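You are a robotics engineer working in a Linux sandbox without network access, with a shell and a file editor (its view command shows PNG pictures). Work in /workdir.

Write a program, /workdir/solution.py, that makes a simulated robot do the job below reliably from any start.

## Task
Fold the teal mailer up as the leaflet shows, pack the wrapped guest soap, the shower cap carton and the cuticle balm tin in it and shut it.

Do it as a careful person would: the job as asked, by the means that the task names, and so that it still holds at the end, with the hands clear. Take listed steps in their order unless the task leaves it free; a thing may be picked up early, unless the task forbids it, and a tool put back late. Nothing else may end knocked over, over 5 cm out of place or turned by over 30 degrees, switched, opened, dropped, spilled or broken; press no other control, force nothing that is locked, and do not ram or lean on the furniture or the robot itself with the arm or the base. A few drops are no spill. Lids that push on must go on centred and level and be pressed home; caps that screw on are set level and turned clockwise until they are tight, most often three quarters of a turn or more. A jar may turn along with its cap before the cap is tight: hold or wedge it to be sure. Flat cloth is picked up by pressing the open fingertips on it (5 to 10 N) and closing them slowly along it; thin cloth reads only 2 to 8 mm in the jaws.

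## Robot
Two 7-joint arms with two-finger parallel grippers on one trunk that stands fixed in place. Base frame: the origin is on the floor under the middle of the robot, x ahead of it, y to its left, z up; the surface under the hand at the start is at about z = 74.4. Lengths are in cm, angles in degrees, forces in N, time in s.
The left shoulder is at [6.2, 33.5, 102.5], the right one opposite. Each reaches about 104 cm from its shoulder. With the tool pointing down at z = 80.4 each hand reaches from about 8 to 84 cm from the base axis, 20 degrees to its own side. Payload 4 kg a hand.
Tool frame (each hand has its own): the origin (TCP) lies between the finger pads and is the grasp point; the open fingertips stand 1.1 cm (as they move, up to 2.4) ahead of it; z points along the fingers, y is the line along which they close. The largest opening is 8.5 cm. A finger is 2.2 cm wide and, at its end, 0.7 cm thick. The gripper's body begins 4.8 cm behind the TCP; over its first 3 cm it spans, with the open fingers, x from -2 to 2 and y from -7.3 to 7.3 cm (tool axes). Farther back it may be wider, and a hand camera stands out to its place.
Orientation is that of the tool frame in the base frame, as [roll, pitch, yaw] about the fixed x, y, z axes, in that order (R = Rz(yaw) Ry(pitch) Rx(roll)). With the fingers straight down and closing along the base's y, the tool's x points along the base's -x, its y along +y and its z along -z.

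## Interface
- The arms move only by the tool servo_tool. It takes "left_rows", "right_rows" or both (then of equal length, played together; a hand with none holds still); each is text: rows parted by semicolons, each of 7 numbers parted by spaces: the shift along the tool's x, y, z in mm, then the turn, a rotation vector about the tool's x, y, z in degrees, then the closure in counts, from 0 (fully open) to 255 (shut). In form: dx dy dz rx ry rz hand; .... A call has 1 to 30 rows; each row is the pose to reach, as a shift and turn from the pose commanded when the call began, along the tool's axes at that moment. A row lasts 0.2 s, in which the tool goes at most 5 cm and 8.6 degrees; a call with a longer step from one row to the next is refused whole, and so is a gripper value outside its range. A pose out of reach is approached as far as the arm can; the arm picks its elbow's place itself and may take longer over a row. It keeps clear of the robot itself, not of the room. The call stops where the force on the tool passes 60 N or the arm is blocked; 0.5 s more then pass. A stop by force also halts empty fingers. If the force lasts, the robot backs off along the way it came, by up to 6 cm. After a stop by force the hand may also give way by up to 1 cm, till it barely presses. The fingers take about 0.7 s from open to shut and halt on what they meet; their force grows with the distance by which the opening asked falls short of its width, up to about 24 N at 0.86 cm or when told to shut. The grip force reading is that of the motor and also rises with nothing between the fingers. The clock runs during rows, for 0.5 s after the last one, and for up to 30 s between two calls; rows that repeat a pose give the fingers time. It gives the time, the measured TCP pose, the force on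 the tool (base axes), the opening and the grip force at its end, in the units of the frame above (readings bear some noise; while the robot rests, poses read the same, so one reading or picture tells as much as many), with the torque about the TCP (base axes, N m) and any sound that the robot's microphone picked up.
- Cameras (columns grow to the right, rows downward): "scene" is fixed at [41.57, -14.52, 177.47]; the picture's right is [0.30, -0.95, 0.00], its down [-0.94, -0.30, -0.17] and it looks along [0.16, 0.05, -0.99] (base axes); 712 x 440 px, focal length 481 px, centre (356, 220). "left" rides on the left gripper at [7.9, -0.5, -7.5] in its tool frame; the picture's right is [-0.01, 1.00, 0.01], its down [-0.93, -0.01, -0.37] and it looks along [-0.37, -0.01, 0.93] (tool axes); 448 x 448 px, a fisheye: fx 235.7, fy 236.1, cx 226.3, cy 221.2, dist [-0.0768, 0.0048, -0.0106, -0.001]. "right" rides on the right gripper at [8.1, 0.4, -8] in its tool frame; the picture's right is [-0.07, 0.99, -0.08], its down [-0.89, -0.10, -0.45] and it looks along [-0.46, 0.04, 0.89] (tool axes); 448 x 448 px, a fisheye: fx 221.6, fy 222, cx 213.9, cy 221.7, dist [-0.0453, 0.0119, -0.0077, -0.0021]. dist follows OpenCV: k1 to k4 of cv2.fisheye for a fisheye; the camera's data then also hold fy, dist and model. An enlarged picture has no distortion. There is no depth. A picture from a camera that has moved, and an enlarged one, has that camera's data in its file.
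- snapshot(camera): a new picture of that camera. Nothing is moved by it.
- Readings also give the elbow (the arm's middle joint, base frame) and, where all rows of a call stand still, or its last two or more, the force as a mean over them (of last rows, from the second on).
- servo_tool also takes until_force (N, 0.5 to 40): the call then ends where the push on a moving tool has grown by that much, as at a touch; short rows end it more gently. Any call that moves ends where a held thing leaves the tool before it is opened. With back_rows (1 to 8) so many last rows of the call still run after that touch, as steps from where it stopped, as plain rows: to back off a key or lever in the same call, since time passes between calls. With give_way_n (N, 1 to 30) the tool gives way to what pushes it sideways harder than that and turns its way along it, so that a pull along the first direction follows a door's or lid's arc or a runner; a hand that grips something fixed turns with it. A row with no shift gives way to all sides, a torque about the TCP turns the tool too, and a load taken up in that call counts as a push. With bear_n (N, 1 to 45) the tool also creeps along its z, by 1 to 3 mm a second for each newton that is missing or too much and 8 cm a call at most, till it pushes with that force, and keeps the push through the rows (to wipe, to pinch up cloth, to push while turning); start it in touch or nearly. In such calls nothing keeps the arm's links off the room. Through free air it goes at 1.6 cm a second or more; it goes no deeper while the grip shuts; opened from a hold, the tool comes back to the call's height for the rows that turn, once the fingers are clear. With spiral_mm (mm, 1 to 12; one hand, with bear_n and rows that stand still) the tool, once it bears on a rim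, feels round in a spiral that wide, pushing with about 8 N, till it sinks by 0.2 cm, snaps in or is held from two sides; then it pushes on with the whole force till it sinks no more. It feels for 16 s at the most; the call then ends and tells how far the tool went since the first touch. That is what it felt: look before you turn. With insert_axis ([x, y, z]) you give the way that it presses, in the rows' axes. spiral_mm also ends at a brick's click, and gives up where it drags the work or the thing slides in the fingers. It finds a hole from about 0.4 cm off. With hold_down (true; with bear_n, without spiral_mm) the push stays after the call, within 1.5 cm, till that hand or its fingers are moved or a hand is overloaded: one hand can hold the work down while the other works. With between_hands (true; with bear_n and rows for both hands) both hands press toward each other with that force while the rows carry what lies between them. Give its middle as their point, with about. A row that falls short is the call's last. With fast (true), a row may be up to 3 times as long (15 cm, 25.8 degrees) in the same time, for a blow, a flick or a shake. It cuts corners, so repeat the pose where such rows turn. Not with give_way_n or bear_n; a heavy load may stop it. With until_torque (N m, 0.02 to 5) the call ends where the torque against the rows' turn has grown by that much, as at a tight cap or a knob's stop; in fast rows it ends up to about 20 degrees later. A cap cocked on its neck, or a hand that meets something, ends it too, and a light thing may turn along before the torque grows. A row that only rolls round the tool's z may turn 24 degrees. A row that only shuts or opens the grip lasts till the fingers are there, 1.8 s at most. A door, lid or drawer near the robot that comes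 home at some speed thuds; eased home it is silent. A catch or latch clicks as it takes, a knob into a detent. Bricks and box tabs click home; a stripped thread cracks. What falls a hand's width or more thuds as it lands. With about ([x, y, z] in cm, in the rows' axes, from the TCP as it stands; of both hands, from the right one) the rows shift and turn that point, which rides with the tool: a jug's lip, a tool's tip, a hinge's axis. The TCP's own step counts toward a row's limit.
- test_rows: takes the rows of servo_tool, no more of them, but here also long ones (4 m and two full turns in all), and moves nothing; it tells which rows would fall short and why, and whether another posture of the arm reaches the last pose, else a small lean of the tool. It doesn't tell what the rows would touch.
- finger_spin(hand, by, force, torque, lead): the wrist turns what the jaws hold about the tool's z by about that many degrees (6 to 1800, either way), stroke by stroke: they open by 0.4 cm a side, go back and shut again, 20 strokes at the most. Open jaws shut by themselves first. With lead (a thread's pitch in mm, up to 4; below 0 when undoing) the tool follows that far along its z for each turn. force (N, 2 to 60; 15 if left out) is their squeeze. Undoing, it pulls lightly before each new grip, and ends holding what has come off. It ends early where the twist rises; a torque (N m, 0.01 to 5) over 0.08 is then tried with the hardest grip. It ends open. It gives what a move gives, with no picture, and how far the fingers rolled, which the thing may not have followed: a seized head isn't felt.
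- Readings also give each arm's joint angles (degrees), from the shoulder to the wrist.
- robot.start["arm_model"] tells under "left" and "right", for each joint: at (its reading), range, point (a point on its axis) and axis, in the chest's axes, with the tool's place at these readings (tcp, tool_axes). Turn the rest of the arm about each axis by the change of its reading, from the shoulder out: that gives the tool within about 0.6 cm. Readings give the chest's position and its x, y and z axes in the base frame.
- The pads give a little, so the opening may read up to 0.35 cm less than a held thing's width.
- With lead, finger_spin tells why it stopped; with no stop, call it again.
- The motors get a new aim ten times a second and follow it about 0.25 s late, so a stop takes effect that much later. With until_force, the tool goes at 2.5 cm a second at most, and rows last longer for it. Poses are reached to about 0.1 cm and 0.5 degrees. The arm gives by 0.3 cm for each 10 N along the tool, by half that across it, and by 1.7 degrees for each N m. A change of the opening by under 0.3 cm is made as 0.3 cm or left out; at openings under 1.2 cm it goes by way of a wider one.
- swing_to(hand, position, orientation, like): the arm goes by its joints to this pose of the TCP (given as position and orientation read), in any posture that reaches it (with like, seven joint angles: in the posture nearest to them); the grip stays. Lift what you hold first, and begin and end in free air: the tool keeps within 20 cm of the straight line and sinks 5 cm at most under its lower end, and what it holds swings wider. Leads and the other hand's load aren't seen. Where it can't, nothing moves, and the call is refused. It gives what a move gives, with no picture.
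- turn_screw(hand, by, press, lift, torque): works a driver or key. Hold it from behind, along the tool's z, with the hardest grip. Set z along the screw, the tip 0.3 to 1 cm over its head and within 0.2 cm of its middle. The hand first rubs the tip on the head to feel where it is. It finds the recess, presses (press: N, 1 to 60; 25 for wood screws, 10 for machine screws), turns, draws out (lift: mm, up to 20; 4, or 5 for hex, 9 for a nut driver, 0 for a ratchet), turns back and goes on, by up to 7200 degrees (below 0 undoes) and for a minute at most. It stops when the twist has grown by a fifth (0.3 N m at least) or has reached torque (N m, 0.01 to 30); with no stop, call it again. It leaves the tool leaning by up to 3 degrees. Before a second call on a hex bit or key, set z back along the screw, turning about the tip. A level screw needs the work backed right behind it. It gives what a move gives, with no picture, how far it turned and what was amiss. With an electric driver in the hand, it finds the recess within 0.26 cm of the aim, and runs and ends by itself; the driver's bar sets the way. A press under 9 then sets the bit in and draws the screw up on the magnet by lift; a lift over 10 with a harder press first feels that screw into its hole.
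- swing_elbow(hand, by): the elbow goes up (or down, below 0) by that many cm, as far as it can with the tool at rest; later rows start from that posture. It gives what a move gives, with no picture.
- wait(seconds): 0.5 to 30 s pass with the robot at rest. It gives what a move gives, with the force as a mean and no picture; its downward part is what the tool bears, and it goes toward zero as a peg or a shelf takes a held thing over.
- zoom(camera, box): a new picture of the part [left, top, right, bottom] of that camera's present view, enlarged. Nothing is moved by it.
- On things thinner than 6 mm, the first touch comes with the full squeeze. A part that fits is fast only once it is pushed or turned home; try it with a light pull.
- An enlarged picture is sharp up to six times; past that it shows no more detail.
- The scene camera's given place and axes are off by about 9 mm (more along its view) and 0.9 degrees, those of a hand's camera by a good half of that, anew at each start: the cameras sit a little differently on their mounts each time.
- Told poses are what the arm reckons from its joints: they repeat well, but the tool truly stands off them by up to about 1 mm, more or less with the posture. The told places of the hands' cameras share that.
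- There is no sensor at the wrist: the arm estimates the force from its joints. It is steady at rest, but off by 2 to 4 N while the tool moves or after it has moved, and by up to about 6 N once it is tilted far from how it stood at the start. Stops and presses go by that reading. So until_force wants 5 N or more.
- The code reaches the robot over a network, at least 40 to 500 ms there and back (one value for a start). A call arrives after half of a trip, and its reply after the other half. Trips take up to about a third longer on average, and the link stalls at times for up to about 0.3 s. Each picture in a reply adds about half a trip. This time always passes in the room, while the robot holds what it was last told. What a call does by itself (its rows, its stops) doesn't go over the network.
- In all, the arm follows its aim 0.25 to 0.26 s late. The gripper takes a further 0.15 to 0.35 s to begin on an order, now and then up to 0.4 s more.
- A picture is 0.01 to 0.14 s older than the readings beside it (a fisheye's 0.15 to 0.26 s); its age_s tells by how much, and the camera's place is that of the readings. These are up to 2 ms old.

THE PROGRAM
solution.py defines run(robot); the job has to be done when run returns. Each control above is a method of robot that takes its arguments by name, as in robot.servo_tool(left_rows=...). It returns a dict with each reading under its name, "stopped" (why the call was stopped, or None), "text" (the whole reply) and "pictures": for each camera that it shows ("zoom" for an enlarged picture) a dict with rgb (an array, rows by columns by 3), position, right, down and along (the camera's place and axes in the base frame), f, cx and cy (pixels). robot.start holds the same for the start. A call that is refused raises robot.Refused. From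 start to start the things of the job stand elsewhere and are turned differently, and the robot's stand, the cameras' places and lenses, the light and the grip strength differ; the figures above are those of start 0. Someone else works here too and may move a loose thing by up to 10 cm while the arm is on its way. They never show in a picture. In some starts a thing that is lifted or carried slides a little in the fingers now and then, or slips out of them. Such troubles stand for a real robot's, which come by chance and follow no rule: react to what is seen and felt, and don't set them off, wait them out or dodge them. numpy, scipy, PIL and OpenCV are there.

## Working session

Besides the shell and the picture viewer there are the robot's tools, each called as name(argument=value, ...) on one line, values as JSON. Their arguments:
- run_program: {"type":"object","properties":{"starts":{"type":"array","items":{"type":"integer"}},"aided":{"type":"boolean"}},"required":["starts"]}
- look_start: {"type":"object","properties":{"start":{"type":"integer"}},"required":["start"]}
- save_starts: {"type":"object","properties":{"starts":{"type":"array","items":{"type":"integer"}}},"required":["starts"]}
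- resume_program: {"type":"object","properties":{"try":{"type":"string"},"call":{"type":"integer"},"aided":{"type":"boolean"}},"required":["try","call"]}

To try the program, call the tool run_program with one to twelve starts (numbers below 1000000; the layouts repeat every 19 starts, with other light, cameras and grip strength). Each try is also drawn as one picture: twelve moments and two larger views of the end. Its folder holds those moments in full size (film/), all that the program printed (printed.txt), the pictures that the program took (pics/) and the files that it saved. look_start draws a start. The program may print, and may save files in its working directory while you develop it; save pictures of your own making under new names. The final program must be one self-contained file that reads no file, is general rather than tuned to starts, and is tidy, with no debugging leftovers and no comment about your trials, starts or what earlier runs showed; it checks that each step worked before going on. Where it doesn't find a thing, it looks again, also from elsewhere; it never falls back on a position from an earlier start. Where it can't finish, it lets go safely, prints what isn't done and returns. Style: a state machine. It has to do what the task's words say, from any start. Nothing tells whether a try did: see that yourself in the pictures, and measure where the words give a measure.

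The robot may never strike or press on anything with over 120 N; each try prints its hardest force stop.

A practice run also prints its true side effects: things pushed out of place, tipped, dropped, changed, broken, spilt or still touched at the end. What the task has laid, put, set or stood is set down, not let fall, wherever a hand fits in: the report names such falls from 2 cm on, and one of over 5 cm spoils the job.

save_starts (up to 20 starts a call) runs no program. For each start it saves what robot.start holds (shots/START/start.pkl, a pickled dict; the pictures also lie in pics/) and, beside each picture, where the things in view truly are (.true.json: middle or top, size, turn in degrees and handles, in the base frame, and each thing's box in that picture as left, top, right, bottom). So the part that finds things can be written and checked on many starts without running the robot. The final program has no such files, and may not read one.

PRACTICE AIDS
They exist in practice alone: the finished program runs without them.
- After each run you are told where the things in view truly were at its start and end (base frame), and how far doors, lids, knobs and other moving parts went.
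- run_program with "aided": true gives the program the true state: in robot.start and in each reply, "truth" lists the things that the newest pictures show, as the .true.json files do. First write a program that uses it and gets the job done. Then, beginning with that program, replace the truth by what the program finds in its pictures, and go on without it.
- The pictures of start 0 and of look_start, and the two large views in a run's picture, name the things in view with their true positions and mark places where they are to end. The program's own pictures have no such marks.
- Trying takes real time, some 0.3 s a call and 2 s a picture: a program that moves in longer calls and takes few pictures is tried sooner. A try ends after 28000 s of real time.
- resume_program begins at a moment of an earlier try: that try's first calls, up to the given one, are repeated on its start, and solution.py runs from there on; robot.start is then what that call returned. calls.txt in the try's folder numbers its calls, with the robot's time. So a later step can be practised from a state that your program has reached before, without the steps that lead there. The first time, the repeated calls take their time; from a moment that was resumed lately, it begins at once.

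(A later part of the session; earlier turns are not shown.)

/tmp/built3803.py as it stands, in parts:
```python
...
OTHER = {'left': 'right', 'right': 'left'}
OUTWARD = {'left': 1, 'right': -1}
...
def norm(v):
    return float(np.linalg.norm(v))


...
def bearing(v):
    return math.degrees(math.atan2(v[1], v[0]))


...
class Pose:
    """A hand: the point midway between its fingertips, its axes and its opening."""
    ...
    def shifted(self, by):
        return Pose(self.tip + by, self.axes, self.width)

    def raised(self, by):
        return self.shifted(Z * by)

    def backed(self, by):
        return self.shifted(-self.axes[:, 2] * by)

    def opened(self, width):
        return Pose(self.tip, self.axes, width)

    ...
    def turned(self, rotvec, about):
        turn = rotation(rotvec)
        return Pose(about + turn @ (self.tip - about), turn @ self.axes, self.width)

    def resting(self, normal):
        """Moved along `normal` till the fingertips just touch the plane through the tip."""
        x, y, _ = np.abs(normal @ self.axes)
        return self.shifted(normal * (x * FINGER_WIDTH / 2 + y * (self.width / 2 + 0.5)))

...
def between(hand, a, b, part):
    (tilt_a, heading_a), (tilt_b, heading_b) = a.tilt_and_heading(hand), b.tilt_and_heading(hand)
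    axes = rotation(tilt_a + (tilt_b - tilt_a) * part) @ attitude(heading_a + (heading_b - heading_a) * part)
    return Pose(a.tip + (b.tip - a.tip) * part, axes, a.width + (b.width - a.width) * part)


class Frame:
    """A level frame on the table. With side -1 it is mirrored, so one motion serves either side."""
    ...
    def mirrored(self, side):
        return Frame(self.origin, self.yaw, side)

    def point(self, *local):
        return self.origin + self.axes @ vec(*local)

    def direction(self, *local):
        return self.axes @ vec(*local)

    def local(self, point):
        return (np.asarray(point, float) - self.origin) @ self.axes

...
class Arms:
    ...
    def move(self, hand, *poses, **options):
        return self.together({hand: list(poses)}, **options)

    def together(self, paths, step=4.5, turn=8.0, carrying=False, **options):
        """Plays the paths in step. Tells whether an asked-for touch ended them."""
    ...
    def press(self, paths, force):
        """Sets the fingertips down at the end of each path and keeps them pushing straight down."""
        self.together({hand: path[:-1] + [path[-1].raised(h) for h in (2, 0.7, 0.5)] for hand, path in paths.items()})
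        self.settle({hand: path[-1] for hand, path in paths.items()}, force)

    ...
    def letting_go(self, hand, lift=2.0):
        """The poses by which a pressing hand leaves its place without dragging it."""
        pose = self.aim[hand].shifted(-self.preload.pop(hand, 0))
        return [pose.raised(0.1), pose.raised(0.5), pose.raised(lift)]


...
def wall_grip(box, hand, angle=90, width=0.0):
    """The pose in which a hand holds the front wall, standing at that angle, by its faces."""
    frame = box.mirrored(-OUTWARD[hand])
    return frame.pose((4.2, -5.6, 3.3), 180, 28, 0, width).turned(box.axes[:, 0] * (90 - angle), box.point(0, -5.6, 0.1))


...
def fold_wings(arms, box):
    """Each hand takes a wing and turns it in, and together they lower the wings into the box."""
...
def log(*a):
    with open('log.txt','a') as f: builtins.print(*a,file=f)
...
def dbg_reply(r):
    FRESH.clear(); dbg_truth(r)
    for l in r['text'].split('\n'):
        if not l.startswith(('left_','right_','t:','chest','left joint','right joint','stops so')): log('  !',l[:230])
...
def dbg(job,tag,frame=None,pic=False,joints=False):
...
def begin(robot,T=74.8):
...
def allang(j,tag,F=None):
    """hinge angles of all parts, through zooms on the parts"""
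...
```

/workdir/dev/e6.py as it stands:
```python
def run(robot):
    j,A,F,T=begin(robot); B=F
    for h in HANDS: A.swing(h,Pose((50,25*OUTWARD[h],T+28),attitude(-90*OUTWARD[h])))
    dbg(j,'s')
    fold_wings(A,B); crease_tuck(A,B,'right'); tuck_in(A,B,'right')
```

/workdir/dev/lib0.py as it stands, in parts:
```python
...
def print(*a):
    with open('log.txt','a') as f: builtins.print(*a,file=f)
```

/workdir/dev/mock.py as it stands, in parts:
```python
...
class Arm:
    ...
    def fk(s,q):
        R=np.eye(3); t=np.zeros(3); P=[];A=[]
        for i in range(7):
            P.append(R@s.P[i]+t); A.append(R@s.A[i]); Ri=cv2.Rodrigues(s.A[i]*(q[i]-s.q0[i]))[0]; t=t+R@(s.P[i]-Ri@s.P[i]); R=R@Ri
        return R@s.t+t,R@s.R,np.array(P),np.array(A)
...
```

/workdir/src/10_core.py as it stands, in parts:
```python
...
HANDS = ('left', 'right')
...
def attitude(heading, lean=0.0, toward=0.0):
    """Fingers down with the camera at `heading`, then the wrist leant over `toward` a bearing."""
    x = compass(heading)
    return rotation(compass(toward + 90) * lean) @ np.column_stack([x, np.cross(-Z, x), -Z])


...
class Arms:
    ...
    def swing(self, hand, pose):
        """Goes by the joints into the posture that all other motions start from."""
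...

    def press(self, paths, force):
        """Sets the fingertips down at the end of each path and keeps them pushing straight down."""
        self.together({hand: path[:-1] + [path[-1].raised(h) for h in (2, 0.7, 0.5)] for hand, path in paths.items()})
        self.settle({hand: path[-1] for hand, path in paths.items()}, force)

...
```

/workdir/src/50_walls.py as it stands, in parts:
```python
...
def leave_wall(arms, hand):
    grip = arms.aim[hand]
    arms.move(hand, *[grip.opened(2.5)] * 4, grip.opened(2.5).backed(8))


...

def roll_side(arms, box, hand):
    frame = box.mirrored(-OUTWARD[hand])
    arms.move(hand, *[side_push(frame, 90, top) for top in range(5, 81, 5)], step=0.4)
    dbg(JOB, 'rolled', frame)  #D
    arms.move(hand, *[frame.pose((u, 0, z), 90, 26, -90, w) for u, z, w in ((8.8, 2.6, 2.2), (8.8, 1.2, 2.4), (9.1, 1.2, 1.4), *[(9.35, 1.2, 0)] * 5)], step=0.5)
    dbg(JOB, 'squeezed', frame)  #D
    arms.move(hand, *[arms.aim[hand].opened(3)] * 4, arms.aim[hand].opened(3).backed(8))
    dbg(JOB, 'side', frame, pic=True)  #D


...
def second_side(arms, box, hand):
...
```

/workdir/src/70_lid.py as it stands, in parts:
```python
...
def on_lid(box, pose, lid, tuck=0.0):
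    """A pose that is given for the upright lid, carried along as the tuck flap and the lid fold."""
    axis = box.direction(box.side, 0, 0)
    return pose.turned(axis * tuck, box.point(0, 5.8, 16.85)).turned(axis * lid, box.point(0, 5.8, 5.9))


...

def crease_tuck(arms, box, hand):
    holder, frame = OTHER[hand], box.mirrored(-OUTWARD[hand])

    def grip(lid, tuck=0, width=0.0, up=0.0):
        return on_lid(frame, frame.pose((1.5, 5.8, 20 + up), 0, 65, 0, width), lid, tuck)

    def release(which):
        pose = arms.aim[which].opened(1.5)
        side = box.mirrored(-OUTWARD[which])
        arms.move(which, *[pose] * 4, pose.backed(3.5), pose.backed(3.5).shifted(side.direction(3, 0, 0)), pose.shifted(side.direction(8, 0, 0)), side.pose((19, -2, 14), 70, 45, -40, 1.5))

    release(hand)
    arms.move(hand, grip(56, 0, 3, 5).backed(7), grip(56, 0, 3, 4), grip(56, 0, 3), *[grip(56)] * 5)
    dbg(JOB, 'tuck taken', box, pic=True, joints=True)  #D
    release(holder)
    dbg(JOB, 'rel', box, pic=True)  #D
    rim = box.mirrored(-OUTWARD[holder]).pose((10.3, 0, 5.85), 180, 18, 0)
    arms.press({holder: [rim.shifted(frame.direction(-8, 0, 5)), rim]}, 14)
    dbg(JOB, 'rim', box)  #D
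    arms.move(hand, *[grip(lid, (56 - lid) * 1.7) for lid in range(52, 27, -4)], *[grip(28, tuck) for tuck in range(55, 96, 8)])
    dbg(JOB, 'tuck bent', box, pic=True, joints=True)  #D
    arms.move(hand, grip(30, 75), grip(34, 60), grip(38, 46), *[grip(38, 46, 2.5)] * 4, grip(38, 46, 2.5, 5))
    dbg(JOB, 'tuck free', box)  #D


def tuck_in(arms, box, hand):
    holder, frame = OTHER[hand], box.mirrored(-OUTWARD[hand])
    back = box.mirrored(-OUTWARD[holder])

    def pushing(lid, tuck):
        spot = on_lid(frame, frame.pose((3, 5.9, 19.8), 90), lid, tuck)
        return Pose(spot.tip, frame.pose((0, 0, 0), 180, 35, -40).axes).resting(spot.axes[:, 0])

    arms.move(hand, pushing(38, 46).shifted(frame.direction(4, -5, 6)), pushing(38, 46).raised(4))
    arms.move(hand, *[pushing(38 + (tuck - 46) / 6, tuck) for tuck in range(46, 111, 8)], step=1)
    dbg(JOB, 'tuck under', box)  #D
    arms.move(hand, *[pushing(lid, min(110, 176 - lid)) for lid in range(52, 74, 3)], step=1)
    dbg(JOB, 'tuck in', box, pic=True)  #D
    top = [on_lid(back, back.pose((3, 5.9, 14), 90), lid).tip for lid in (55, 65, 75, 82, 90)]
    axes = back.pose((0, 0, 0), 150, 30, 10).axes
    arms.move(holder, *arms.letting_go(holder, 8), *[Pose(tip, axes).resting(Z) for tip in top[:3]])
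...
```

View /workdir/dev/v.png

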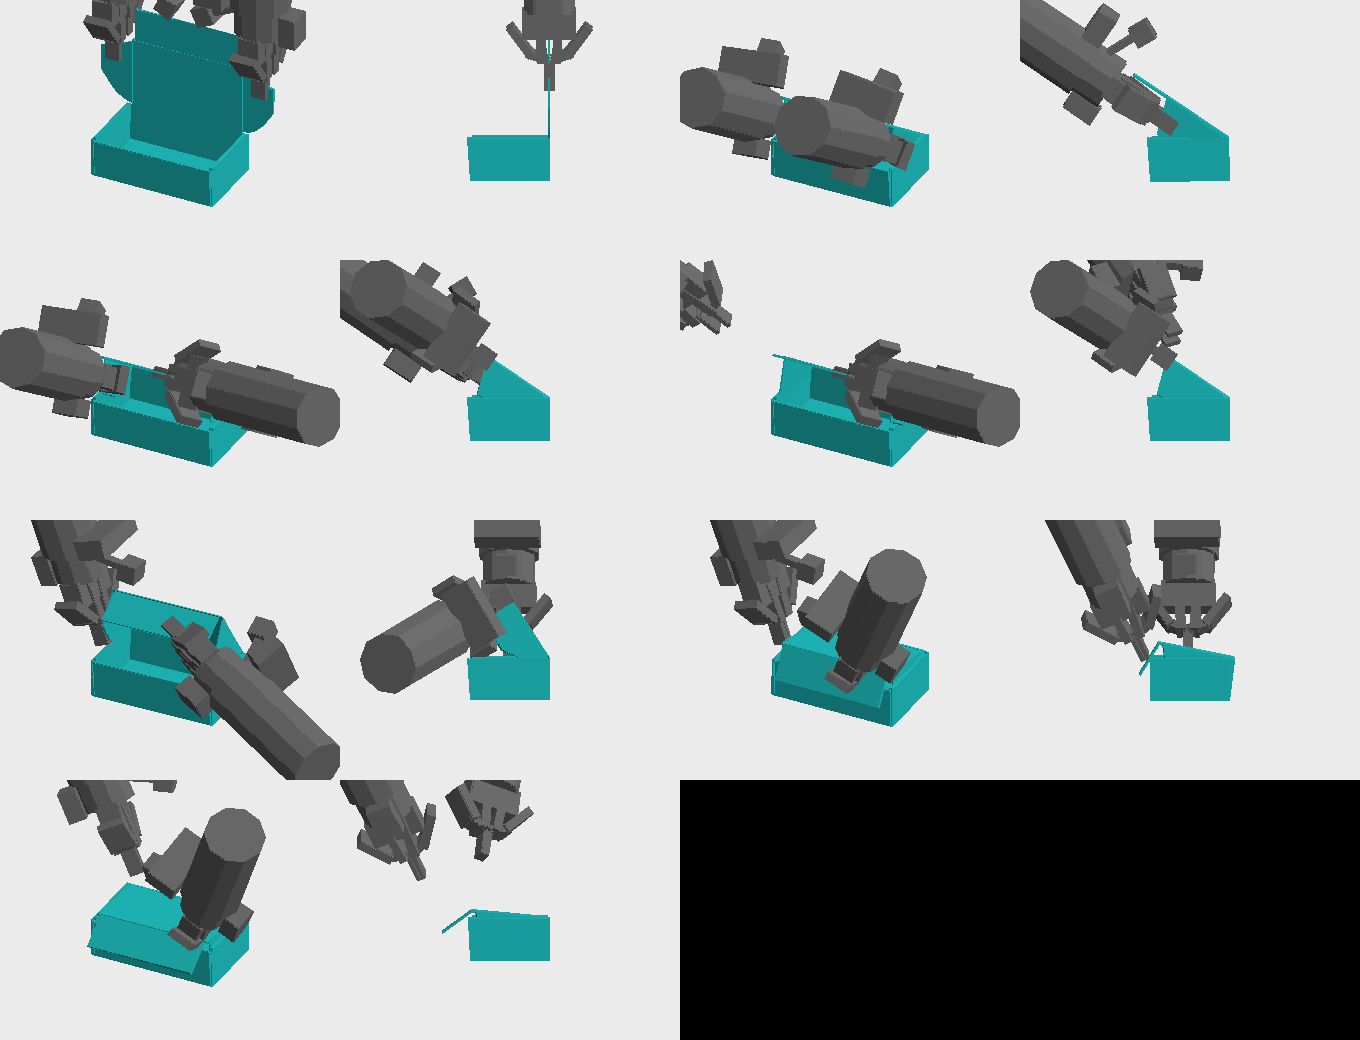

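```bash
cd /workdir && python3 - <<'E'
import re
s=open('src/70_lid.py').read()
i=s.index('def crease_tuck')
s=s[:i]+'''def crease_tuck(arms, box, hand):
    holder, frame = OTHER[hand], box.mirrored(-OUTWARD[hand])

    def grip(lid, tuck=0, width=0.0):
        return on_lid(frame, frame.pose((5.2, 5.8, 19.1), 0, 75, 0, width), lid, tuck)

    def release(which):
        pose = arms.aim[which].opened(1.5)
        side = box.mirrored(-OUTWARD[which])
        arms.move(which, *[pose] * 4, pose.backed(3.5), pose.backed(3.5).shifted(side.direction(3, 0, 0)), pose.shifted(side.direction(8, 0, 0)), side.pose((19, -2, 14), 70, 45, -40, 1.5))

    release(hand)
    arms.move(hand, grip(56, 0, 3).backed(7), grip(56, 0, 3), *[grip(56)] * 5)
    dbg(JOB, 'tuck taken', box, pic=True, joints=True)  #D
    release(holder)
    rim = box.mirrored(-OUTWARD[holder]).pose((10.3, 0, 5.85), 180, 18, 0, 5)
    arms.press({holder: [rim.shifted(frame.direction(-8, 0, 5)), rim]}, 14)
    dbg(JOB, 'rim', box)  #D
    arms.move(hand, *[grip(lid, (56 - lid) * 1.7) for lid in range(52, 27, -4)], *[grip(28, tuck) for tuck in range(55, 96, 8)])
    dbg(JOB, 'tuck bent', box, pic=True, joints=True)  #D
    arms.move(hand, grip(30, 75), grip(34, 60), grip(40, 44), *[grip(40, 44, 2.5)] * 4, grip(40, 44, 2.5).backed(6))
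    dbg(JOB, 'tuck free', box)  #D


def tuck_in(arms, box, hand):
    """One finger bends the tuck flap under while the other lowers the lid."""
    holder, frame = OTHER[hand], box.mirrored(-OUTWARD[hand])

    def astride(lid, tuck):
        flap = on_lid(frame, frame.pose((2.5, 5.9, 20.2), 0), lid, tuck).tip
        top = on_lid(frame, frame.pose((2.5, 6.2, 13.5), 0), lid).tip
        _, v, z = frame.local(top) - frame.local(flap)
        return frame.pose(frame.local((flap + top) / 2), 0, bearing((v, z)), -90, norm(top - flap))

    arms.move(hand, astride(40, 44).shifted(frame.direction(10, 0, 5)), astride(40, 44).raised(4), astride(40, 44).raised(1))
    arms.move(hand, *[astride(40 + (tuck - 44) / 6, tuck) for tuck in range(44, 121, 4)], step=0.5)
    dbg(JOB, 'tuck under', box, pic=True)  #D
    arms.move(hand, *[astride(lid, min(120, 190 - lid)) for lid in range(54, 71, 2)], step=0.5)
    dbg(JOB, 'tuck in', box, pic=True, joints=True)  #D
    top = [Pose(on_lid(frame, frame.pose((2.5, 5.9, 14), 90), lid).tip, frame.pose((0, 0, 0), 0, 15, 0).axes).resting(Z) for lid in (60, 70, 80, 86, 90.5)]
    arms.move(hand, arms.aim[hand].opened(6).backed(2), arms.aim[hand].backed(6), top[0].raised(2))
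    dbg(JOB, 'let go', box)  #D
    arms.move(hand, *top, step=0.5)
    dbg(JOB, 'pressed', box)  #D
    arms.together({hand: [arms.aim[hand].raised(8)], holder: arms.letting_go(holder, 8)})
    dbg(JOB, 'shut', box, pic=True)  #D
'''
open('src/70_lid.py','w').write(s)
E
cat > dev/F <<'E'
#!/bin/bash
sed -E 's/ (lbe|lfe|rbe|rfe|liw|riw|low|row|lwt|rwt)=[0-9]+//g' | cut -c1-330
E
chmod +x dev/F
N=8 dev/M e6.py "quiet=1,items=0,box=(55,0,-90),sets={'ear':89,' wall':90,'front wall':86,'back wall':86}" | dev/F
cat > dev/e7.py <<'E'
def run(robot):
    j,A,F,T=begin(robot); j.box=B=Frame((51,0,T),-90)
    dbg(j,'s',joints=True)
    g=wall_grip(B,'right',90).opened(4).backed(7)
    a=A.aim['right']
    for f in (.25,.5,.75):
        A.move('right',between('right',a,g,f)); dbg(j,'m',joints=True)
E
dev/B e7.py
```

```text
s |M[ 0. -0. 0.1] 0 0 bw=85 fw=86
wings taken |M[-0. 0.2 0.1] 0 0 bw=90 fw=87  >> l.pad0/llw:24 l.pad1/llw:24 r.pad0/rlw:25 r.pad1/rlw:25
wings in |M[-0. 0.4 0.1] -0 0 bw=92 fw=87 llw=96 l=54 rlw=96  >> l.pad0/llw:29 l.pad1/llw:28 r.pad0/rlw:29 r.pad1/rlw:30
tuck taken |M[0. 0.3 0.1] 0 0 bw=92 fw=87 llw=96 l=54 rlw=88  >> l.pad0/llw:39 l.pad1/llw:41 r.pad0/rlw:1 r.pad0/tf:24 r.pad1/tf:24 WARN {'r:j4': 144.5}
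rim |M[0. 0.3 0.1] 0 0 bw=92 fw=87 llw=88 l=54 rlw=88  >> l.pad0/lwt:7 l.pad1/llw:1 l.pad1/lwt:7 r.pad0/tf:24 r.pad1/tf:24 WARN {'l:j4': 144.5}
tuck bent |M[0.1 0.3 0.1] 0 0 bw=89 fw=87 llw=87 l=31 rlw=90 tf=92  >> l.pad0/lwt:6 l.pad1/lwt:7 r.inlink0/rlw:2 r.knee0/rlw:1 r.link0/rlw:1 r.pad0/tf:26 r.pad1/tf:24
tuck free |M[0.1 0.3 0.1] 0 0 bw=92 fw=87 llw=88 l=37 rlw=87 tf=45  >> l.pad0/lwt:6 l.pad1/lwt:7 r.knee0/rlw:1 r.link0/rlw:1 r.pad0/tf:25 r.pad1/tf:24
tuck under |M[0.1 0.3 0.1] 0 0 bw=89 fw=87 llw=89 l=53 rlw=88 tf=113  >> l.pad0/lwt:6 l.pad1/lwt:6 r.pad0/tf:2 r.pad1/lid:1
tuck in |M[0.1 0.4 0.1] 0 0 bw=87 fw=87 llw=89 l=71 rlw=88 tf=111  >> l.pad0/lwt:6 l.pad1/lwt:6 r.pad0/tf:1 r.pad1/lid:0
let go |M[0.1 0.4 0.1] 0 0 bw=87 fw=83 llw=89 l=72 rlw=88 tf=93  >> l.pad0/lwt:6 l.pad1/lwt:6 lfe/low:2 lfe/lwt:5 r.pad0/tf:1
pressed |M[0.2 0.4 0.1] 0 0 bw=88 fw=84 llw=88 l=92 rlw=88 tf=87  >> l.pad0/low:5 l.pad0/lwt:6 l.pad1/lwt:9 lbe/low:2 r.pad0/lid:2 r.pad1/lid:0
shut |M[0.3 0.4 0.1] 1 0 bw=88 fw=83 llw=88 l=91 rlw=88 tf=87  >> l.pad0/low:3 l.pad0/lwt:1 l.pad1/lwt:7 lbe/low:2
```

resume_program(try="029_start17", call=63, aided=true)

```text
start 17: the program ran to its end; ended at 162 s after 4 calls; force stops 0; side effects: guest box left front ear is still touched; guest box left dust is still touched; picture: runs/030_start17/film.png
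truly, at the start (base frame, cm): teal mailer middle [51.9, 2.8, 74.9], turned -97.0 degrees; wrapped guest soap middle [64.2, -23.4, 75.7], turned -145.0 degrees; teal mailer inside top [52.3, 2.8, 75.0], turned -97.0 degrees; shower cap carton middle [40.5, -25.9, 75.7], turned -27.0 degrees; cuticle balm tin middle [47.4, 33.3, 75.6], turned -134.0 degrees; teal mailer right inner wall middle [49.7, -15.8, 74.9], turned to 0.0 degrees (shut 90.0, open 0.0); teal mailer right wall top middle [50.1, -12.7, 74.9], turned to 0.0 degrees (shut 90.0, open 0.0); teal mailer right outer wall middle [50.4, -9.6, 74.9], turned to -0.0 degrees (shut 90.0, open 0.0); teal mailer left front ear middle [45.1, 15.5, 74.9], turned to -0.0 degrees (shut 90.0, open 0.0); teal mailer right back ear middle [58.8, -9.9, 74.9], turned to 0.0 degrees (shut 90.0, open 0.0); teal mailer right front ear middle [42.3, -7.9, 74.9], turned to -0.0 degrees (shut 90.0, open 0.0); teal mailer left outer wall middle [53.4, 15.2, 74.9], turned to -0.0 degrees (shut 90.0, open 0.0); teal mailer left wall top middle [53.8, 18.3, 74.9], turned to 0.0 degrees (shut 90.0, open 0.0); teal mailer front wall middle [43.5, 3.8, 74.9], turned to 0.0 degrees (shut 90.0, open 0.0); teal mailer left inner wall middle [54.2, 21.4, 74.9], turned to 0.0 degrees (shut 90.0, open 0.0); teal mailer right lid wing middle [67.6, -10.1, 74.9], turned to 0.0 degrees (shut 90.0, open 0.0)
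truly, at the end (base frame, cm): teal mailer middle [50.8, -0.1, 74.9], turned -91.0 degrees; wrapped guest soap middle [64.2, -23.4, 75.7], turned -145.0 degrees; teal mailer inside top [51.2, -0.1, 75.0], turned -91.0 degrees; shower cap carton middle [40.5, -25.9, 75.7], turned -27.0 degrees; cuticle balm tin middle [44.5, 36.0, 75.6], turned -167.0 degrees; teal mailer left back ear middle [54.3, 9.2, 77.8], turned to 88.7 degrees (shut 90.0, open 0.0); teal mailer left front ear middle [47.9, 9.5, 77.6], turned to 84.2 degrees (shut 90.0, open 0.0); teal mailer left lid wing middle [56.9, 10.7, 86.4], turned to 5.3 degrees (shut 90.0, open 0.0); teal mailer left outer wall middle [51.1, 12.4, 75.2], turned to 5.5 degrees (shut 90.0, open 0.0); teal mailer right wall top middle [50.6, -9.5, 80.8], turned to 74.2 degrees (shut 90.0, open 0.0); teal mailer right front ear middle [47.5, -9.4, 77.6], turned to 89.5 degrees (shut 90.0, open 0.0); teal mailer left wall top middle [51.2, 15.5, 75.5], turned to 0.0 degrees (shut 90.0, open 0.0); teal mailer right inner wall middle [50.6, -9.2, 78.0], turned to 104.9 degrees (shut 90.0, open 0.0); teal mailer right outer wall middle [50.6, -9.7, 77.8], turned to 89.7 degrees (shut 90.0, open 0.0); teal mailer back wall middle [56.5, -0.2, 77.8], turned to 87.5 degrees (shut 90.0, open 0.0); teal mailer left inner wall middle [51.2, 18.5, 75.8], turned to 0.0 degrees (shut 90.0, open 0.0)
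truly, parts that move: teal mailer right inner wall turns from 90 (shut) to 0 (open) degrees: 0 at the start, 0 to 106.9 on the way, 104.9 at the end; teal mailer right wall top turns from 90 (shut) to 0 (open) degrees: 0 at the start, -0.1 to 100.5 on the way, 74.2 at the end; teal mailer right outer wall turns from 90 (shut) to 0 (open) degrees: -0 at the start, -2.1 to 89.8 on the way, 89.7 at the end; teal mailer left front ear turns from 90 (shut) to 0 (open) degrees: -0 at the start, -0 to 172 on the way, 84.2 at the end; teal mailer right back ear turns from 90 (shut) to 0 (open) degrees: 0 at the start, -2.2 to 172 on the way, 89.5 at the end; teal mailer right front ear turns from 90 (shut) to 0 (open) degrees: -0 at the start, -0 to 170.4 on the way, 89.5 at the end; teal mailer left outer wall turns from 90 (shut) to 0 (open) degrees: -0 at the start, -2.2 to 19.5 on the way, 5.5 at the end; teal mailer left wall top turns from 90 (shut) to 0 (open) degrees: 0 at the start, 0 to 0 on the way, 0 at the end
```

```bash
cd /workdir && dev/L | cut -c1-170
```

```text
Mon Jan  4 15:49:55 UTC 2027
s #1 t=157 |l[-8.3 2. 6.1] F[ 0 -2 6] w8.5[-44 93 -71 97 14 34 92] |r[ 9.4 -3.5 8.4] F[ 0 -1 -1] w3.0[ 56 28 20 122 -148 -13 110] |M[ 0.1 -0.2 0.1] -1 0 lbe=89 lfe=84 llw
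m #2 t=159 |l[-8.3 2. 6.1] F[ 1 -2 6] w8.5[-44 93 -71 97 14 34 92] |r[ 8.9 -4. 8.7] F[-1 -1 -1] w3.3[ 28 26 -8 120 -148 -17 139] |M[ 0.1 -0.2 0.1] -1 0 bw=88 lbe=89 lfe=8
m #3 t=161 |l[-8.3 2. 6.1] F[ 1 -2 6] w8.5[-44 93 -71 97 14 34 92] |r[ 8.4 -4.6 8.9] F[ 0 -1 -2] w3.6[ -1 32 -38 117 -144 -23 163] |M[ 0.1 -0.2 0.1] -1 0 bw=88 lbe=89 lfe
m #4 t=162 |l[-8.3 2. 6.1] F[ 0 -2 6] w8.5[-44 93 -71 97 14 34 92] |r[ 7.9 -5.1 9.2] F[-2 0 -2] w3.6[ -22 48 -67 113 -126 -36 176] |M[ 0.1 -0.2 0.1] -1 0 bw=88 lbe=89 lfe
```

```bash
cd /workdir && python3 - <<'E'
s=open('src/10_core.py').read()
s=s.replace('''    def press(self, paths, force):''','''    def unwind(self, hand, pose):
        """Where the wrist has wound itself up, it is put right at this pose in free air."""
        if abs(self.reading[hand + '_joint angles'][4]) > 75:
            self.move(hand, Pose(pose.tip, self.aim[hand].axes, self.aim[hand].width))
            self.swing(hand, pose)

    def press(self, paths, force):''')
open('src/10_core.py','w').write(s)
s=open('src/50_walls.py').read()
s=s.replace('''    dbg(JOB, 'side', frame, pic=True)  #D
''','''    arms.unwind(hand, frame.pose((27, -3, 17), 120, 10, 0))
    dbg(JOB, 'side', frame, pic=True, joints=True)  #D
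''')
s=s.replace('''    roll_side(arms, box, hand)
    leave_wall(arms, holder)''','''    roll_side(arms, box, hand)''')
open('src/50_walls.py','w').write(s)
E
cat > dev/e7.py <<'E'
def run(robot):
    j,A,F,T=begin(robot); j.box=B=Frame((51,0,T),-90)
    A.unwind('right',B.pose((27, -3, 17), 120, 10, 0)); dbg(j,'s',joints=True)
    second_side(A,B,'left')
    j.box=B=Frame((55,0,T),-90); A.move('right',wall_grip(B,'right',88).raised(.1),wall_grip(B,'right',88),step=2.5)
    leave_wall(A,'right')
    A.together({h:[Pose((52,22*OUTWARD[h],T+25),attitude(-90*OUTWARD[h]))] for h in HANDS}); allang(j,'ready')
    fold_wings(A,B); crease_tuck(A,B,'right'); tuck_in(A,B,'right'); allang(j,'end')
E
dev/B e7.py
```

```text
(no output)
```

resume_program(try="029_start17", call=63, aided=true)

```text
start 17: the program crashed; ended at 225 s after 24 calls; force stops 0; side effects: guest box right dust is still touched; guest box left dust is still touched; picture: runs/031_start17/film.png
truly, at the start (base frame, cm): teal mailer middle [51.9, 2.8, 74.9], turned -97.0 degrees; wrapped guest soap middle [64.2, -23.4, 75.7], turned -145.0 degrees; teal mailer inside top [52.3, 2.8, 75.0], turned -97.0 degrees; shower cap carton middle [40.5, -25.9, 75.7], turned -27.0 degrees; cuticle balm tin middle [47.4, 33.3, 75.6], turned -134.0 degrees; teal mailer right inner wall middle [49.7, -15.8, 74.9], turned to 0.0 degrees (shut 90.0, open 0.0); teal mailer right wall top middle [50.1, -12.7, 74.9], turned to 0.0 degrees (shut 90.0, open 0.0); teal mailer right outer wall middle [50.4, -9.6, 74.9], turned to -0.0 degrees (shut 90.0, open 0.0); teal mailer left front ear middle [45.1, 15.5, 74.9], turned to -0.0 degrees (shut 90.0, open 0.0); teal mailer right back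 ear middle [58.8, -9.9, 74.9], turned to 0.0 degrees (shut 90.0, open 0.0); teal mailer right front ear middle [42.3, -7.9, 74.9], turned to -0.0 degrees (shut 90.0, open 0.0); teal mailer left outer wall middle [53.4, 15.2, 74.9], turned to -0.0 degrees (shut 90.0, open 0.0); teal mailer left wall top middle [53.8, 18.3, 74.9], turned to 0.0 degrees (shut 90.0, open 0.0); teal mailer front wall middle [43.5, 3.8, 74.9], turned to 0.0 degrees (shut 90.0, open 0.0); teal mailer left inner wall middle [54.2, 21.4, 74.9], turned to 0.0 degrees (shut 90.0, open 0.0); teal mailer right lid wing middle [67.6, -10.1, 74.9], turned to 0.0 degrees (shut 90.0, open 0.0)
truly, at the end (base frame, cm): teal mailer middle [55.2, -0.2, 75.0], turned -89.0 degrees; wrapped guest soap middle [64.2, -23.4, 75.7], turned -145.0 degrees; teal mailer inside top [55.6, -0.2, 75.1], turned -89.0 degrees; shower cap carton middle [40.5, -25.9, 75.7], turned -27.0 degrees; cuticle balm tin middle [44.5, 36.0, 75.6], turned -167.0 degrees; teal mailer left lid wing middle [55.1, 8.4, 83.5], turned to 95.1 degrees (shut 90.0, open 0.0); teal mailer right lid wing middle [55.4, -8.7, 83.5], turned to 96.8 degrees (shut 90.0, open 0.0); teal mailer right wall top middle [55.3, -9.5, 80.8], turned to 78.7 degrees (shut 90.0, open 0.0); teal mailer left wall top middle [55.0, 9.2, 80.8], turned to 77.7 degrees (shut 90.0, open 0.0); teal mailer right front ear middle [51.8, -9.6, 78.0], turned to 89.9 degrees (shut 90.0, open 0.0); teal mailer left front ear middle [51.5, 9.1, 77.9], turned to 89.8 degrees (shut 90.0, open 0.0); teal mailer right inner wall middle [55.3, -9.3, 78.0], turned to 100.5 degrees (shut 90.0, open 0.0); teal mailer left inner wall middle [55.0, 8.9, 78.0], turned to 101.5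 degrees (shut 90.0, open 0.0); teal mailer right outer wall middle [55.3, -9.8, 77.9], turned to 89.6 degrees (shut 90.0, open 0.0); teal mailer left outer wall middle [55.0, 9.4, 77.9], turned to 89.6 degrees (shut 90.0, open 0.0); teal mailer lid middle [57.0, -0.1, 84.8], turned to 40.5 degrees (shut 90.0, open 0.0)
truly, parts that move: teal mailer right inner wall turns from 90 (shut) to 0 (open) degrees: 0 at the start, 0 to 105.1 on the way, 100.5 at the end; teal mailer right wall top turns from 90 (shut) to 0 (open) degrees: 0 at the start, 0 to 78.7 on the way, 78.7 at the end; teal mailer right outer wall turns from 90 (shut) to 0 (open) degrees: -0 at the start, -0 to 89.7 on the way, 89.6 at the end; teal mailer left front ear turns from 90 (shut) to 0 (open) degrees: -0 at the start, -0 to 89.8 on the way, 89.8 at the end; teal mailer right back ear turns from 90 (shut) to 0 (open) degrees: 0 at the start, 0 to 89.9 on the way, 89.5 at the end; teal mailer right front ear turns from 90 (shut) to 0 (open) degrees: -0 at the start, -0 to 89.9 on the way, 89.9 at the end; teal mailer left outer wall turns from 90 (shut) to 0 (open) degrees: -0 at the start, -0 to 90.2 on the way, 89.6 at the end; teal mailer left wall top turns from 90 (shut) to 0 (open) degrees: 0 at the start, 0 to 94.3 on the way, 77.7 at the end
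Traceback (most recent call last):
  File "solution.py", line 624, in run
    fold_wings(A,B); crease_tuck(A,B,'right'); tuck_in(A,B,'right'); allang(j,'end')
    ~~~~~~~~~~^^^^^
  File "solution.py", line 496, in fold_wings
    both([(0, 0, 0, wing, 0) for wing in range(0, 97, 8)] + [(0, 0, 0.1, 96, lid) for lid in range(0, 57, 7)])
    ~~~~^^^^^^^^^^^^^^^^^^^^^^^^^^^^^^^^^^^^^^^^^^^^^^^^^^^^^^^^^^^^^^^^^^^^^^^^^^^^^^^^^^^^^^^^^^^^^^^^^^^^^^
  File "solution.py", line 492, in both
    arms.together(paths, **options)
    ~~~~~~~~~~~~~^^^^^^^^^^^^^^^^^^
  File "solution.py", line 197, in together
    raise Setback('an arm was stopped: %s' % stopped)
<run_path>.Setback: an arm was stopped: stopped in row 3 (left hand): the arm was blocked (arm near the other arm); the commanded pose is now the measured one
```

```bash
cd /workdir && dev/L | sed -E 's/ (lbe|lfe|rbe|rfe|riw|row|rwt)=[0-9]+//g' | cut -c1-250; dev/P zoom
```

```text
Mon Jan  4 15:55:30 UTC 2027
s #3 t=168 |l[-8.2 2. 6.1] F[ 1 -2 6] w8.5[-44 93 -71 97 14 34 92] |r[27. -3.1 17. ] F[-2 0 0] w3.0[-16 24 -23 101 -2 57 26] |M[ 0.1 -0.2 0.1] -1 0 bw=87 fw=91 llw=5 low=6 l=1
under #7 t=180 |l[17.3 -0.5 5.7] F[-2 -1 0] w0.0 |r[-5.7 -5.9 4.8] F[ 3 0 -2] w0.2 |M[-0.6 -0. 3.5] 0 21 bw=83 fw=85 low=4
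raised #8 t=182 |l[10.2 -0.6 8.9] F[ 0 -2 -1] w0.0 |r[-4.3 -5.9 3.3] F[ 2 -2 2] w0.2 |M[0.1 0.1 0.3] 0 1 fw=85 liw=5 llw=4 low=88 lwt=5
rolled #10 t=190 |l[ 8.9 -0.5 2.8] F[-1 -1 2] w1.8 |r[-4.3 -5.6 3.2] F[ 4 -1 1] w0.2 |M[0.1 0. 0.1] 0 0 fw=90 liw=67 llw=4 low=90 lwt=94
squeezed #11 t=193 |l[9.5 0. 0.8] F[0 0 3] w0.6 |r[-4.2 -5.7 3.2] F[ 4 -1 1] w0.2 |M[0.1 0. 0.1] 0 0 fw=90 liw=107 llw=4 low=90 lwt=73
side #15 t=204 |l[27. -3. 17.] F[-1 -1 -2] w3.0[-17 24 -23 101 -1 56 26] |r[-4.3 -5.6 3.2] F[3 0 1] w0.2[ -8 47 -40 111 7 20 64] |M[0.1 0. 0.1] 0 0 bw=83 fw=90 liw=102 lwt=78
ready #20 t=210 |l[-21.9 -3. 25. ] F[ 1 -1 -1] w0.0 |r[22. -2.9 25. ] F[0 0 1] w0.0 |M[-0.1 0.4 0.1] 1 0 liw=102 llw=3 low=90 lwt=78
wings taken #22 t=214 |l[-11.7 5.8 12.9] F[ 0 -1 -1] w0.2 |r[11.7 5.8 12.9] F[-1 0 -2] w0.2 |M[-0.2 -0.4 0.2] 0 0 liw=102 low=90 lwt=78 l=6
  ! stopped in row 3 (left hand): the arm was blocked (arm near the other arm); the commanded pose is now the measured one
['/workdir/runs/031_start17/pics/085_zoom.png', '/workdir/runs/031_start17/pics/104_zoom.png', '/workdir/runs/031_start17/pics/108_zoom.png', '/workdir/runs/031_start17/pics/109_zoom.png', '/workdir/runs/031_start17/pics/111_zoom.png']
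```

```bash
cd /workdir && ls runs/031_start17/film; tail -5 runs/031_start17/calls.txt; python3 -c "
import cv2
a=cv2.imread('runs/031_start17/film.png');print(a.shape); h=a.shape[0]
cv2.imwrite('dev/v.png',cv2.resize(a[int(h*.58):],None,fx=.7,fy=.7,interpolation=cv2.INTER_AREA))"
```

```text
00_157s.png
01_157s.png
02_157s.png
03_168s.png
04_178s.png
05_178s.png
06_190s.png
07_190s.png
08_204s.png
09_221s.png
10_221s.png
11_225s.png
83 210.7 s zoom
84 213.8 s servo_tool
85 213.9 s zoom
86 221.0 s servo_tool
87 225.3 s servo_tool
(1000, 1280, 3)
```

View /workdir/dev/v.png

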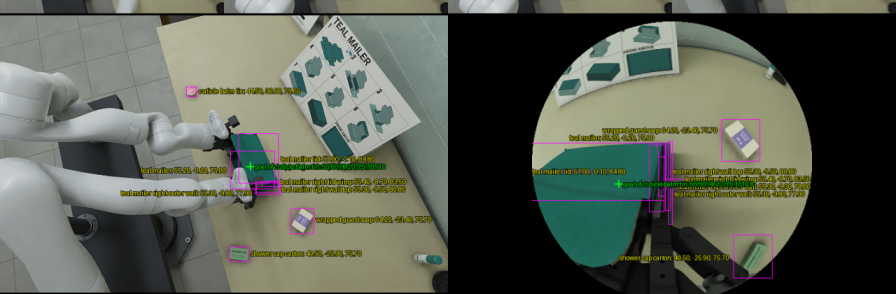

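```bash
cd /workdir && cat > dev/e8.py <<'E'
def run(robot):
    j,A,F,T=begin(robot); j.box=B=Frame((55,0,T),-90)
    def P(h,wing,lid):
        f=B.mirrored(-OUTWARD[h]); return on_lid(f,f.pose((11.7,5.8,13),180,0,0,0).turned(-Z*wing*f.side,f.point(8.75,5.8,0)),lid)
    def show(t): log(t,*[str(np.round(A.reading[h+'_joint angles']).astype(int))+str(np.round(A.reading[h+'_elbow']).astype(int)) for h in HANDS])
    for h in HANDS: A.swing(h,Pose((45,30*OUTWARD[h],T+25),attitude(-60*OUTWARD[h])))
    show('park')
    for like in ([-20,20,-30,90,10,70,30],[60,40,40,90,-30,70,130],[-60,60,-70,90,60,70,30]):
      try:
        A.POSTURE=like
        for h in HANDS: A.swing(h,P(h,30,0).shifted(Y*OUTWARD[h]*4))
        show(like)
        A.together({h:[P(h,30,0)]*10 for h in HANDS}); show('stay')
        for w,l in ((0,0),(48,0),(96,0),(96,20),(96,35),(96,45),(96,56)):
            A.together({h:[P(h,w,l)] for h in HANDS}); show((w,l))
      except Exception as e: log(e)
      show('end')
      A.together({h:[A.aim[h].shifted(Y*OUTWARD[h]*12+Z*5)] for h in HANDS})
      A.together({h:[Pose((45,30*OUTWARD[h],T+25),attitude(-60*OUTWARD[h]))] for h in HANDS}); show('park')
    A.together({h:[P(h,96,0)] for h in HANDS}); show('again')
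    for by in (-3,-3,8):
      try:
        A.reading=robot.swing_elbow(hand='right',by=by); dbg_reply(A.reading); show(by)
      except Exception as e: log(e)
E
dev/B e8.py
```

```text
(no output)
```

run_program(starts=[17], aided=true)

```text
start 17: the program crashed; ended at 92 s after 25 calls; force stops 0; side effects: none; picture: runs/032_start17/film.png
truly, at the start (base frame, cm): teal mailer middle [51.9, 2.8, 74.9], turned -97.0 degrees; wrapped guest soap middle [64.2, -23.4, 75.7], turned -145.0 degrees; teal mailer inside top [52.3, 2.8, 75.0], turned -97.0 degrees; shower cap carton middle [40.5, -25.9, 75.7], turned -27.0 degrees; cuticle balm tin middle [47.4, 33.3, 75.6], turned -134.0 degrees; teal mailer right inner wall middle [49.7, -15.8, 74.9], turned to 0.0 degrees (shut 90.0, open 0.0); teal mailer right wall top middle [50.1, -12.7, 74.9], turned to 0.0 degrees (shut 90.0, open 0.0); teal mailer right outer wall middle [50.4, -9.6, 74.9], turned to -0.0 degrees (shut 90.0, open 0.0); teal mailer left front ear middle [45.1, 15.5, 74.9], turned to -0.0 degrees (shut 90.0, open 0.0); teal mailer right back ear middle [58.8, -9.9, 74.9], turned to 0.0 degrees (shut 90.0, open 0.0); teal mailer right front ear middle [42.3, -7.9, 74.9], turned to -0.0 degrees (shut 90.0, open 0.0); teal mailer left outer wall middle [53.4, 15.2, 74.9], turned to -0.0 degrees (shut 90.0, open 0.0); teal mailer left wall top middle [53.8, 18.3, 74.9], turned to 0.0 degrees (shut 90.0, open 0.0); teal mailer front wall middle [43.5, 3.8, 74.9], turned to 0.0 degrees (shut 90.0, open 0.0); teal mailer left inner wall middle [54.2, 21.4, 74.9], turned to 0.0 degrees (shut 90.0, open 0.0); teal mailer right lid wing middle [67.6, -10.1, 74.9], turned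 to 0.0 degrees (shut 90.0, open 0.0)
truly, at the end (base frame, cm): teal mailer middle [51.9, 2.8, 74.9], turned -97.0 degrees; wrapped guest soap middle [64.2, -23.4, 75.7], turned -145.0 degrees; teal mailer inside top [52.3, 2.8, 75.0], turned -97.0 degrees; shower cap carton middle [40.5, -25.9, 75.7], turned -27.0 degrees; cuticle balm tin middle [47.4, 33.3, 75.6], turned -134.0 degrees; teal mailer right inner wall middle [49.7, -15.8, 74.9], turned to 0.0 degrees (shut 90.0, open 0.0); teal mailer right wall top middle [50.1, -12.7, 74.9], turned to 0.0 degrees (shut 90.0, open 0.0); teal mailer left inner wall middle [54.2, 21.4, 74.9], turned to 0.0 degrees (shut 90.0, open 0.0); teal mailer left wall top middle [53.8, 18.3, 74.9], turned to 0.0 degrees (shut 90.0, open 0.0); teal mailer left outer wall middle [53.4, 15.2, 74.9], turned to -0.0 degrees (shut 90.0, open 0.0); teal mailer right outer wall middle [50.4, -9.6, 74.9], turned to -0.0 degrees (shut 90.0, open 0.0); teal mailer left front ear middle [45.1, 15.5, 74.9], turned to -0.0 degrees (shut 90.0, open 0.0); teal mailer right back ear middle [58.8, -9.9, 74.9], turned to 0.0 degrees (shut 90.0, open 0.0); teal mailer right front ear middle [42.3, -7.9, 74.9], turned to -0.0 degrees (shut 90.0, open 0.0); teal mailer left back ear middle [61.6, 13.5, 74.9], turned to 0.0 degrees (shut 90.0, open 0.0); teal mailer right lid wing middle [67.6, -10.1, 74.9], turned to 0.0 degrees (shut 90.0, open 0.0)
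truly, parts that move: teal mailer right inner wall turns from 90 (shut) to 0 (open) degrees: 0 at the start, 0 to 0 on the way, 0 at the end; teal mailer right wall top turns from 90 (shut) to 0 (open) degrees: 0 at the start, 0 to 0 on the way, 0 at the end; teal mailer right outer wall turns from 90 (shut) to 0 (open) degrees: -0 at the start, -0 to -0 on the way, -0 at the end; teal mailer left front ear turns from 90 (shut) to 0 (open) degrees: -0 at the start, -0 to -0 on the way, -0 at the end; teal mailer right back ear turns from 90 (shut) to 0 (open) degrees: 0 at the start, 0 to 0 on the way, 0 at the end; teal mailer right front ear turns from 90 (shut) to 0 (open) degrees: -0 at the start, -0 to -0 on the way, -0 at the end; teal mailer left outer wall turns from 90 (shut) to 0 (open) degrees: -0 at the start, -0 to -0 on the way, -0 at the end; teal mailer left wall top turns from 90 (shut) to 0 (open) degrees: 0 at the start, 0 to 0 on the way, 0 at the end
Traceback (most recent call last):
  File "solution.py", line 634, in run
    A.together({h:[A.aim[h].shifted(Y*OUTWARD[h]*12+Z*5)] for h in HANDS})
    ~~~~~~~~~~^^^^^^^^^^^^^^^^^^^^^^^^^^^^^^^^^^^^^^^^^^^^^^^^^^^^^^^^^^^^
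  File "solution.py", line 199, in together
    raise Setback('a pose is out of reach')
<run_path>.Setback: a pose is out of reach
```

```bash
cd /workdir && dev/L | tr -s ' ' | cut -c1-170
```

```text
Mon Jan 4 15:57:22 UTC 2027
park [-30 19 -45 97 14 70 42][ 17 40 142] [-29 19 -45 97 14 70 42][ 17 -40 142]
[-20, 20, -30, 90, 10, 70, 30] [ 5 45 -25 74 19 66 28][ 35 31 133] [ 5 45 -25 74 19 66 28][ 35 -31 133]
stay [ 10 45 -25 70 19 69 26][ 35 29 132] [ 10 45 -25 69 19 69 25][ 35 -29 132]
(0, 0) [ 6 48 -32 67 24 71 54][ 37 30 131] [ 6 48 -32 66 24 72 53][ 37 -30 131]
(48, 0) [ 13 44 -20 71 15 68 9][ 34 27 133] [ 13 44 -20 71 15 68 9][ 34 -27 133]
(96, 0) [ 22 43 -7 71 6 67 -35][ 33 23 133] [ 21 43 -8 70 6 67 -35][ 33 -23 133]
(96, 20) [ 32 31 -1 100 21 33 -55][ 25 22 138] [ 32 31 -1 100 21 33 -55][ 25 -22 138]
(96, 35) [ 64 33 34 118 39 6 -84][ 17 12 138] [ 64 33 33 118 39 6 -84][ 17 -12 138]
(96, 45) [ 68 38 32 127 -46 -18 -6][ 16 9 136] [ 85 49 59 127 32 -14 -89][ 9 -1 130]
(96, 56) [ 67 46 22 133 -44 -42 -17][ 18 5 131] [ 95 67 67 134 15 -28 -91][ 4 6 118]
end [ 67 46 22 133 -44 -42 -17][ 18 5 131] [ 95 67 67 134 15 -28 -91][ 4 6 118]
 ! right hand out of reach, approached as far as the arm can: row 3 (row 3: joint 4 at its end (1 is at the shoulder); short by 0.7 cm and 0.0 degrees)
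park [ -40 61 -113 95 -122 -107 174][ 33 58 124] [ -41 59 -111 95 -124 -105 176][ 32 -58 124]
[60, 40, 40, 90, -30, 70, 130] [ 46 50 56 75 -41 76 70][ 29 10 129] [ 46 50 57 75 -42 76 71][ 29 -10 129]
stay [ 48 51 55 72 -41 77 65][ 29 9 128] [ 48 52 56 71 -41 78 65][ 29 -9 128]
(0, 0) [ 44 51 50 68 -37 77 93][ 30 11 129] [ 43 51 49 67 -37 77 92][ 30 -11 129]
(48, 0) [ 51 52 60 73 -45 79 49][ 28 7 128] [ 50 52 60 72 -44 79 49][ 28 -8 128]
(96, 0) [ 51 51 55 72 -40 77 -4][ 27 8 129] [ 55 57 69 72 -52 84 2][ 27 -4 125]
(96, 20) [ 63 37 47 102 -31 36 -9][ 18 10 136] [ 75 51 75 101 -59 52 12][ 16 -1 128]
(96, 35) [ 70 36 43 119 -26 5 -20][ 15 10 136] [ 86 53 76 119 -83 32 30][ 9 1 127]
(96, 45) [ 36 36 -12 126 113 40 -157][ 26 19 137] [ 93 64 79 127 -114 31 50][ 5 5 121]
(96, 56) [ 39 47 -17 132 124 64 -175][ 30 14 131] [ 100 83 83 134 -135 39 53][ 0 8 107]
end [ 39 47 -17 132 124 64 -175][ 30 14 131] [ 100 83 83 134 -135 39 53][ 0 8 107]
 ! right hand out of reach, approached as far as the arm can: row 3 (row 3: joint 4 at its end (1 is at the shoulder); short by 3.1 cm and 0.0 degrees)
```

```bash
cd /workdir && cat > /tmp/k.py <<'E'
import sys,pickle; sys.path[:0]=['/workdir','/workdir/dev']
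from solution import *
import mock
st=pickle.load(open('shots/17/start.pkl','rb'))
a=mock.Arm(st['arm_model']['left'],np.array(st['chest position'])); B=Frame((55,0,74.8),-90)
def P(h,wing,lid):
    f=B.mirrored(-OUTWARD[h]); return on_lid(f,f.pose((11.7,5.8,13),180,0,0,0).turned(-Z*wing*f.side,f.point(8.75,5.8,0)),lid)
def ik(p,R,lam):
    for i in range(4):
        t,Q,Pp,A=a.fk(a.q); e=np.r_[(p-t)/30,cv2.Rodrigues(R@Q.T)[0].ravel()]; J=np.vstack([np.cross(A,t-Pp).T/30,A.T])
        a.q=a.q+J.T@np.linalg.solve(J@J.T+lam*np.eye(6),e)
for lam in (1e-5,3e-3):
  a.q=np.radians([10,45,-25,70,19,69,26]); prev=P('left',30,0)
  for w,l in ((0,0),(48,0),(96,0),(96,20),(96,35),(96,45)):
    n=P('left',w,l)
    for f in np.linspace(0,1,30): p=between('left',prev,n,f); ik(p.tcp,p.axes,lam)
    prev=n; print(w,l,np.round(np.degrees(a.q)),a.fk(a.q)[2][3])
E
python3 /tmp/k.py
```

```text
0 0 [  6.  48. -32.  66.  24.  72.  53.] [ 37.1  30.1 130.6]
48 0 [ 12.  44. -21.  71.  15.  68.   9.] [ 34.6  27.3 132.8]
96 0 [ 21.  43.  -9.  70.   6.  67. -36.] [ 33.   23.4 133.3]
96 20 [ 33.  31.   1. 100.  19.  33. -53.] [ 24.6  21.6 138.5]
96 35 [ 64.  33.  34. 118.  35.   6. -79.] [ 16.8  12.2 137.4]
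96 45 [ 84.  48.  58. 127.  27. -13. -84.] [  9.9   1.7 130.3]
0 0 [  6.  48. -32.  66.  24.  72.  53.] [ 37.1  30.1 130.6]
48 0 [ 12.  44. -21.  71.  15.  68.   9.] [ 34.6  27.3 132.8]
96 0 [ 21.  43.  -9.  70.   6.  67. -36.] [ 33.   23.4 133.3]
96 20 [ 33.  31.   1. 100.  19.  33. -53.] [ 24.6  21.6 138.5]
96 35 [ 64.  33.  34. 118.  35.   6. -79.] [ 16.8  12.2 137.4]
96 45 [ 84.  48.  58. 127.  27. -13. -84.] [  9.9   1.7 130.3]
```

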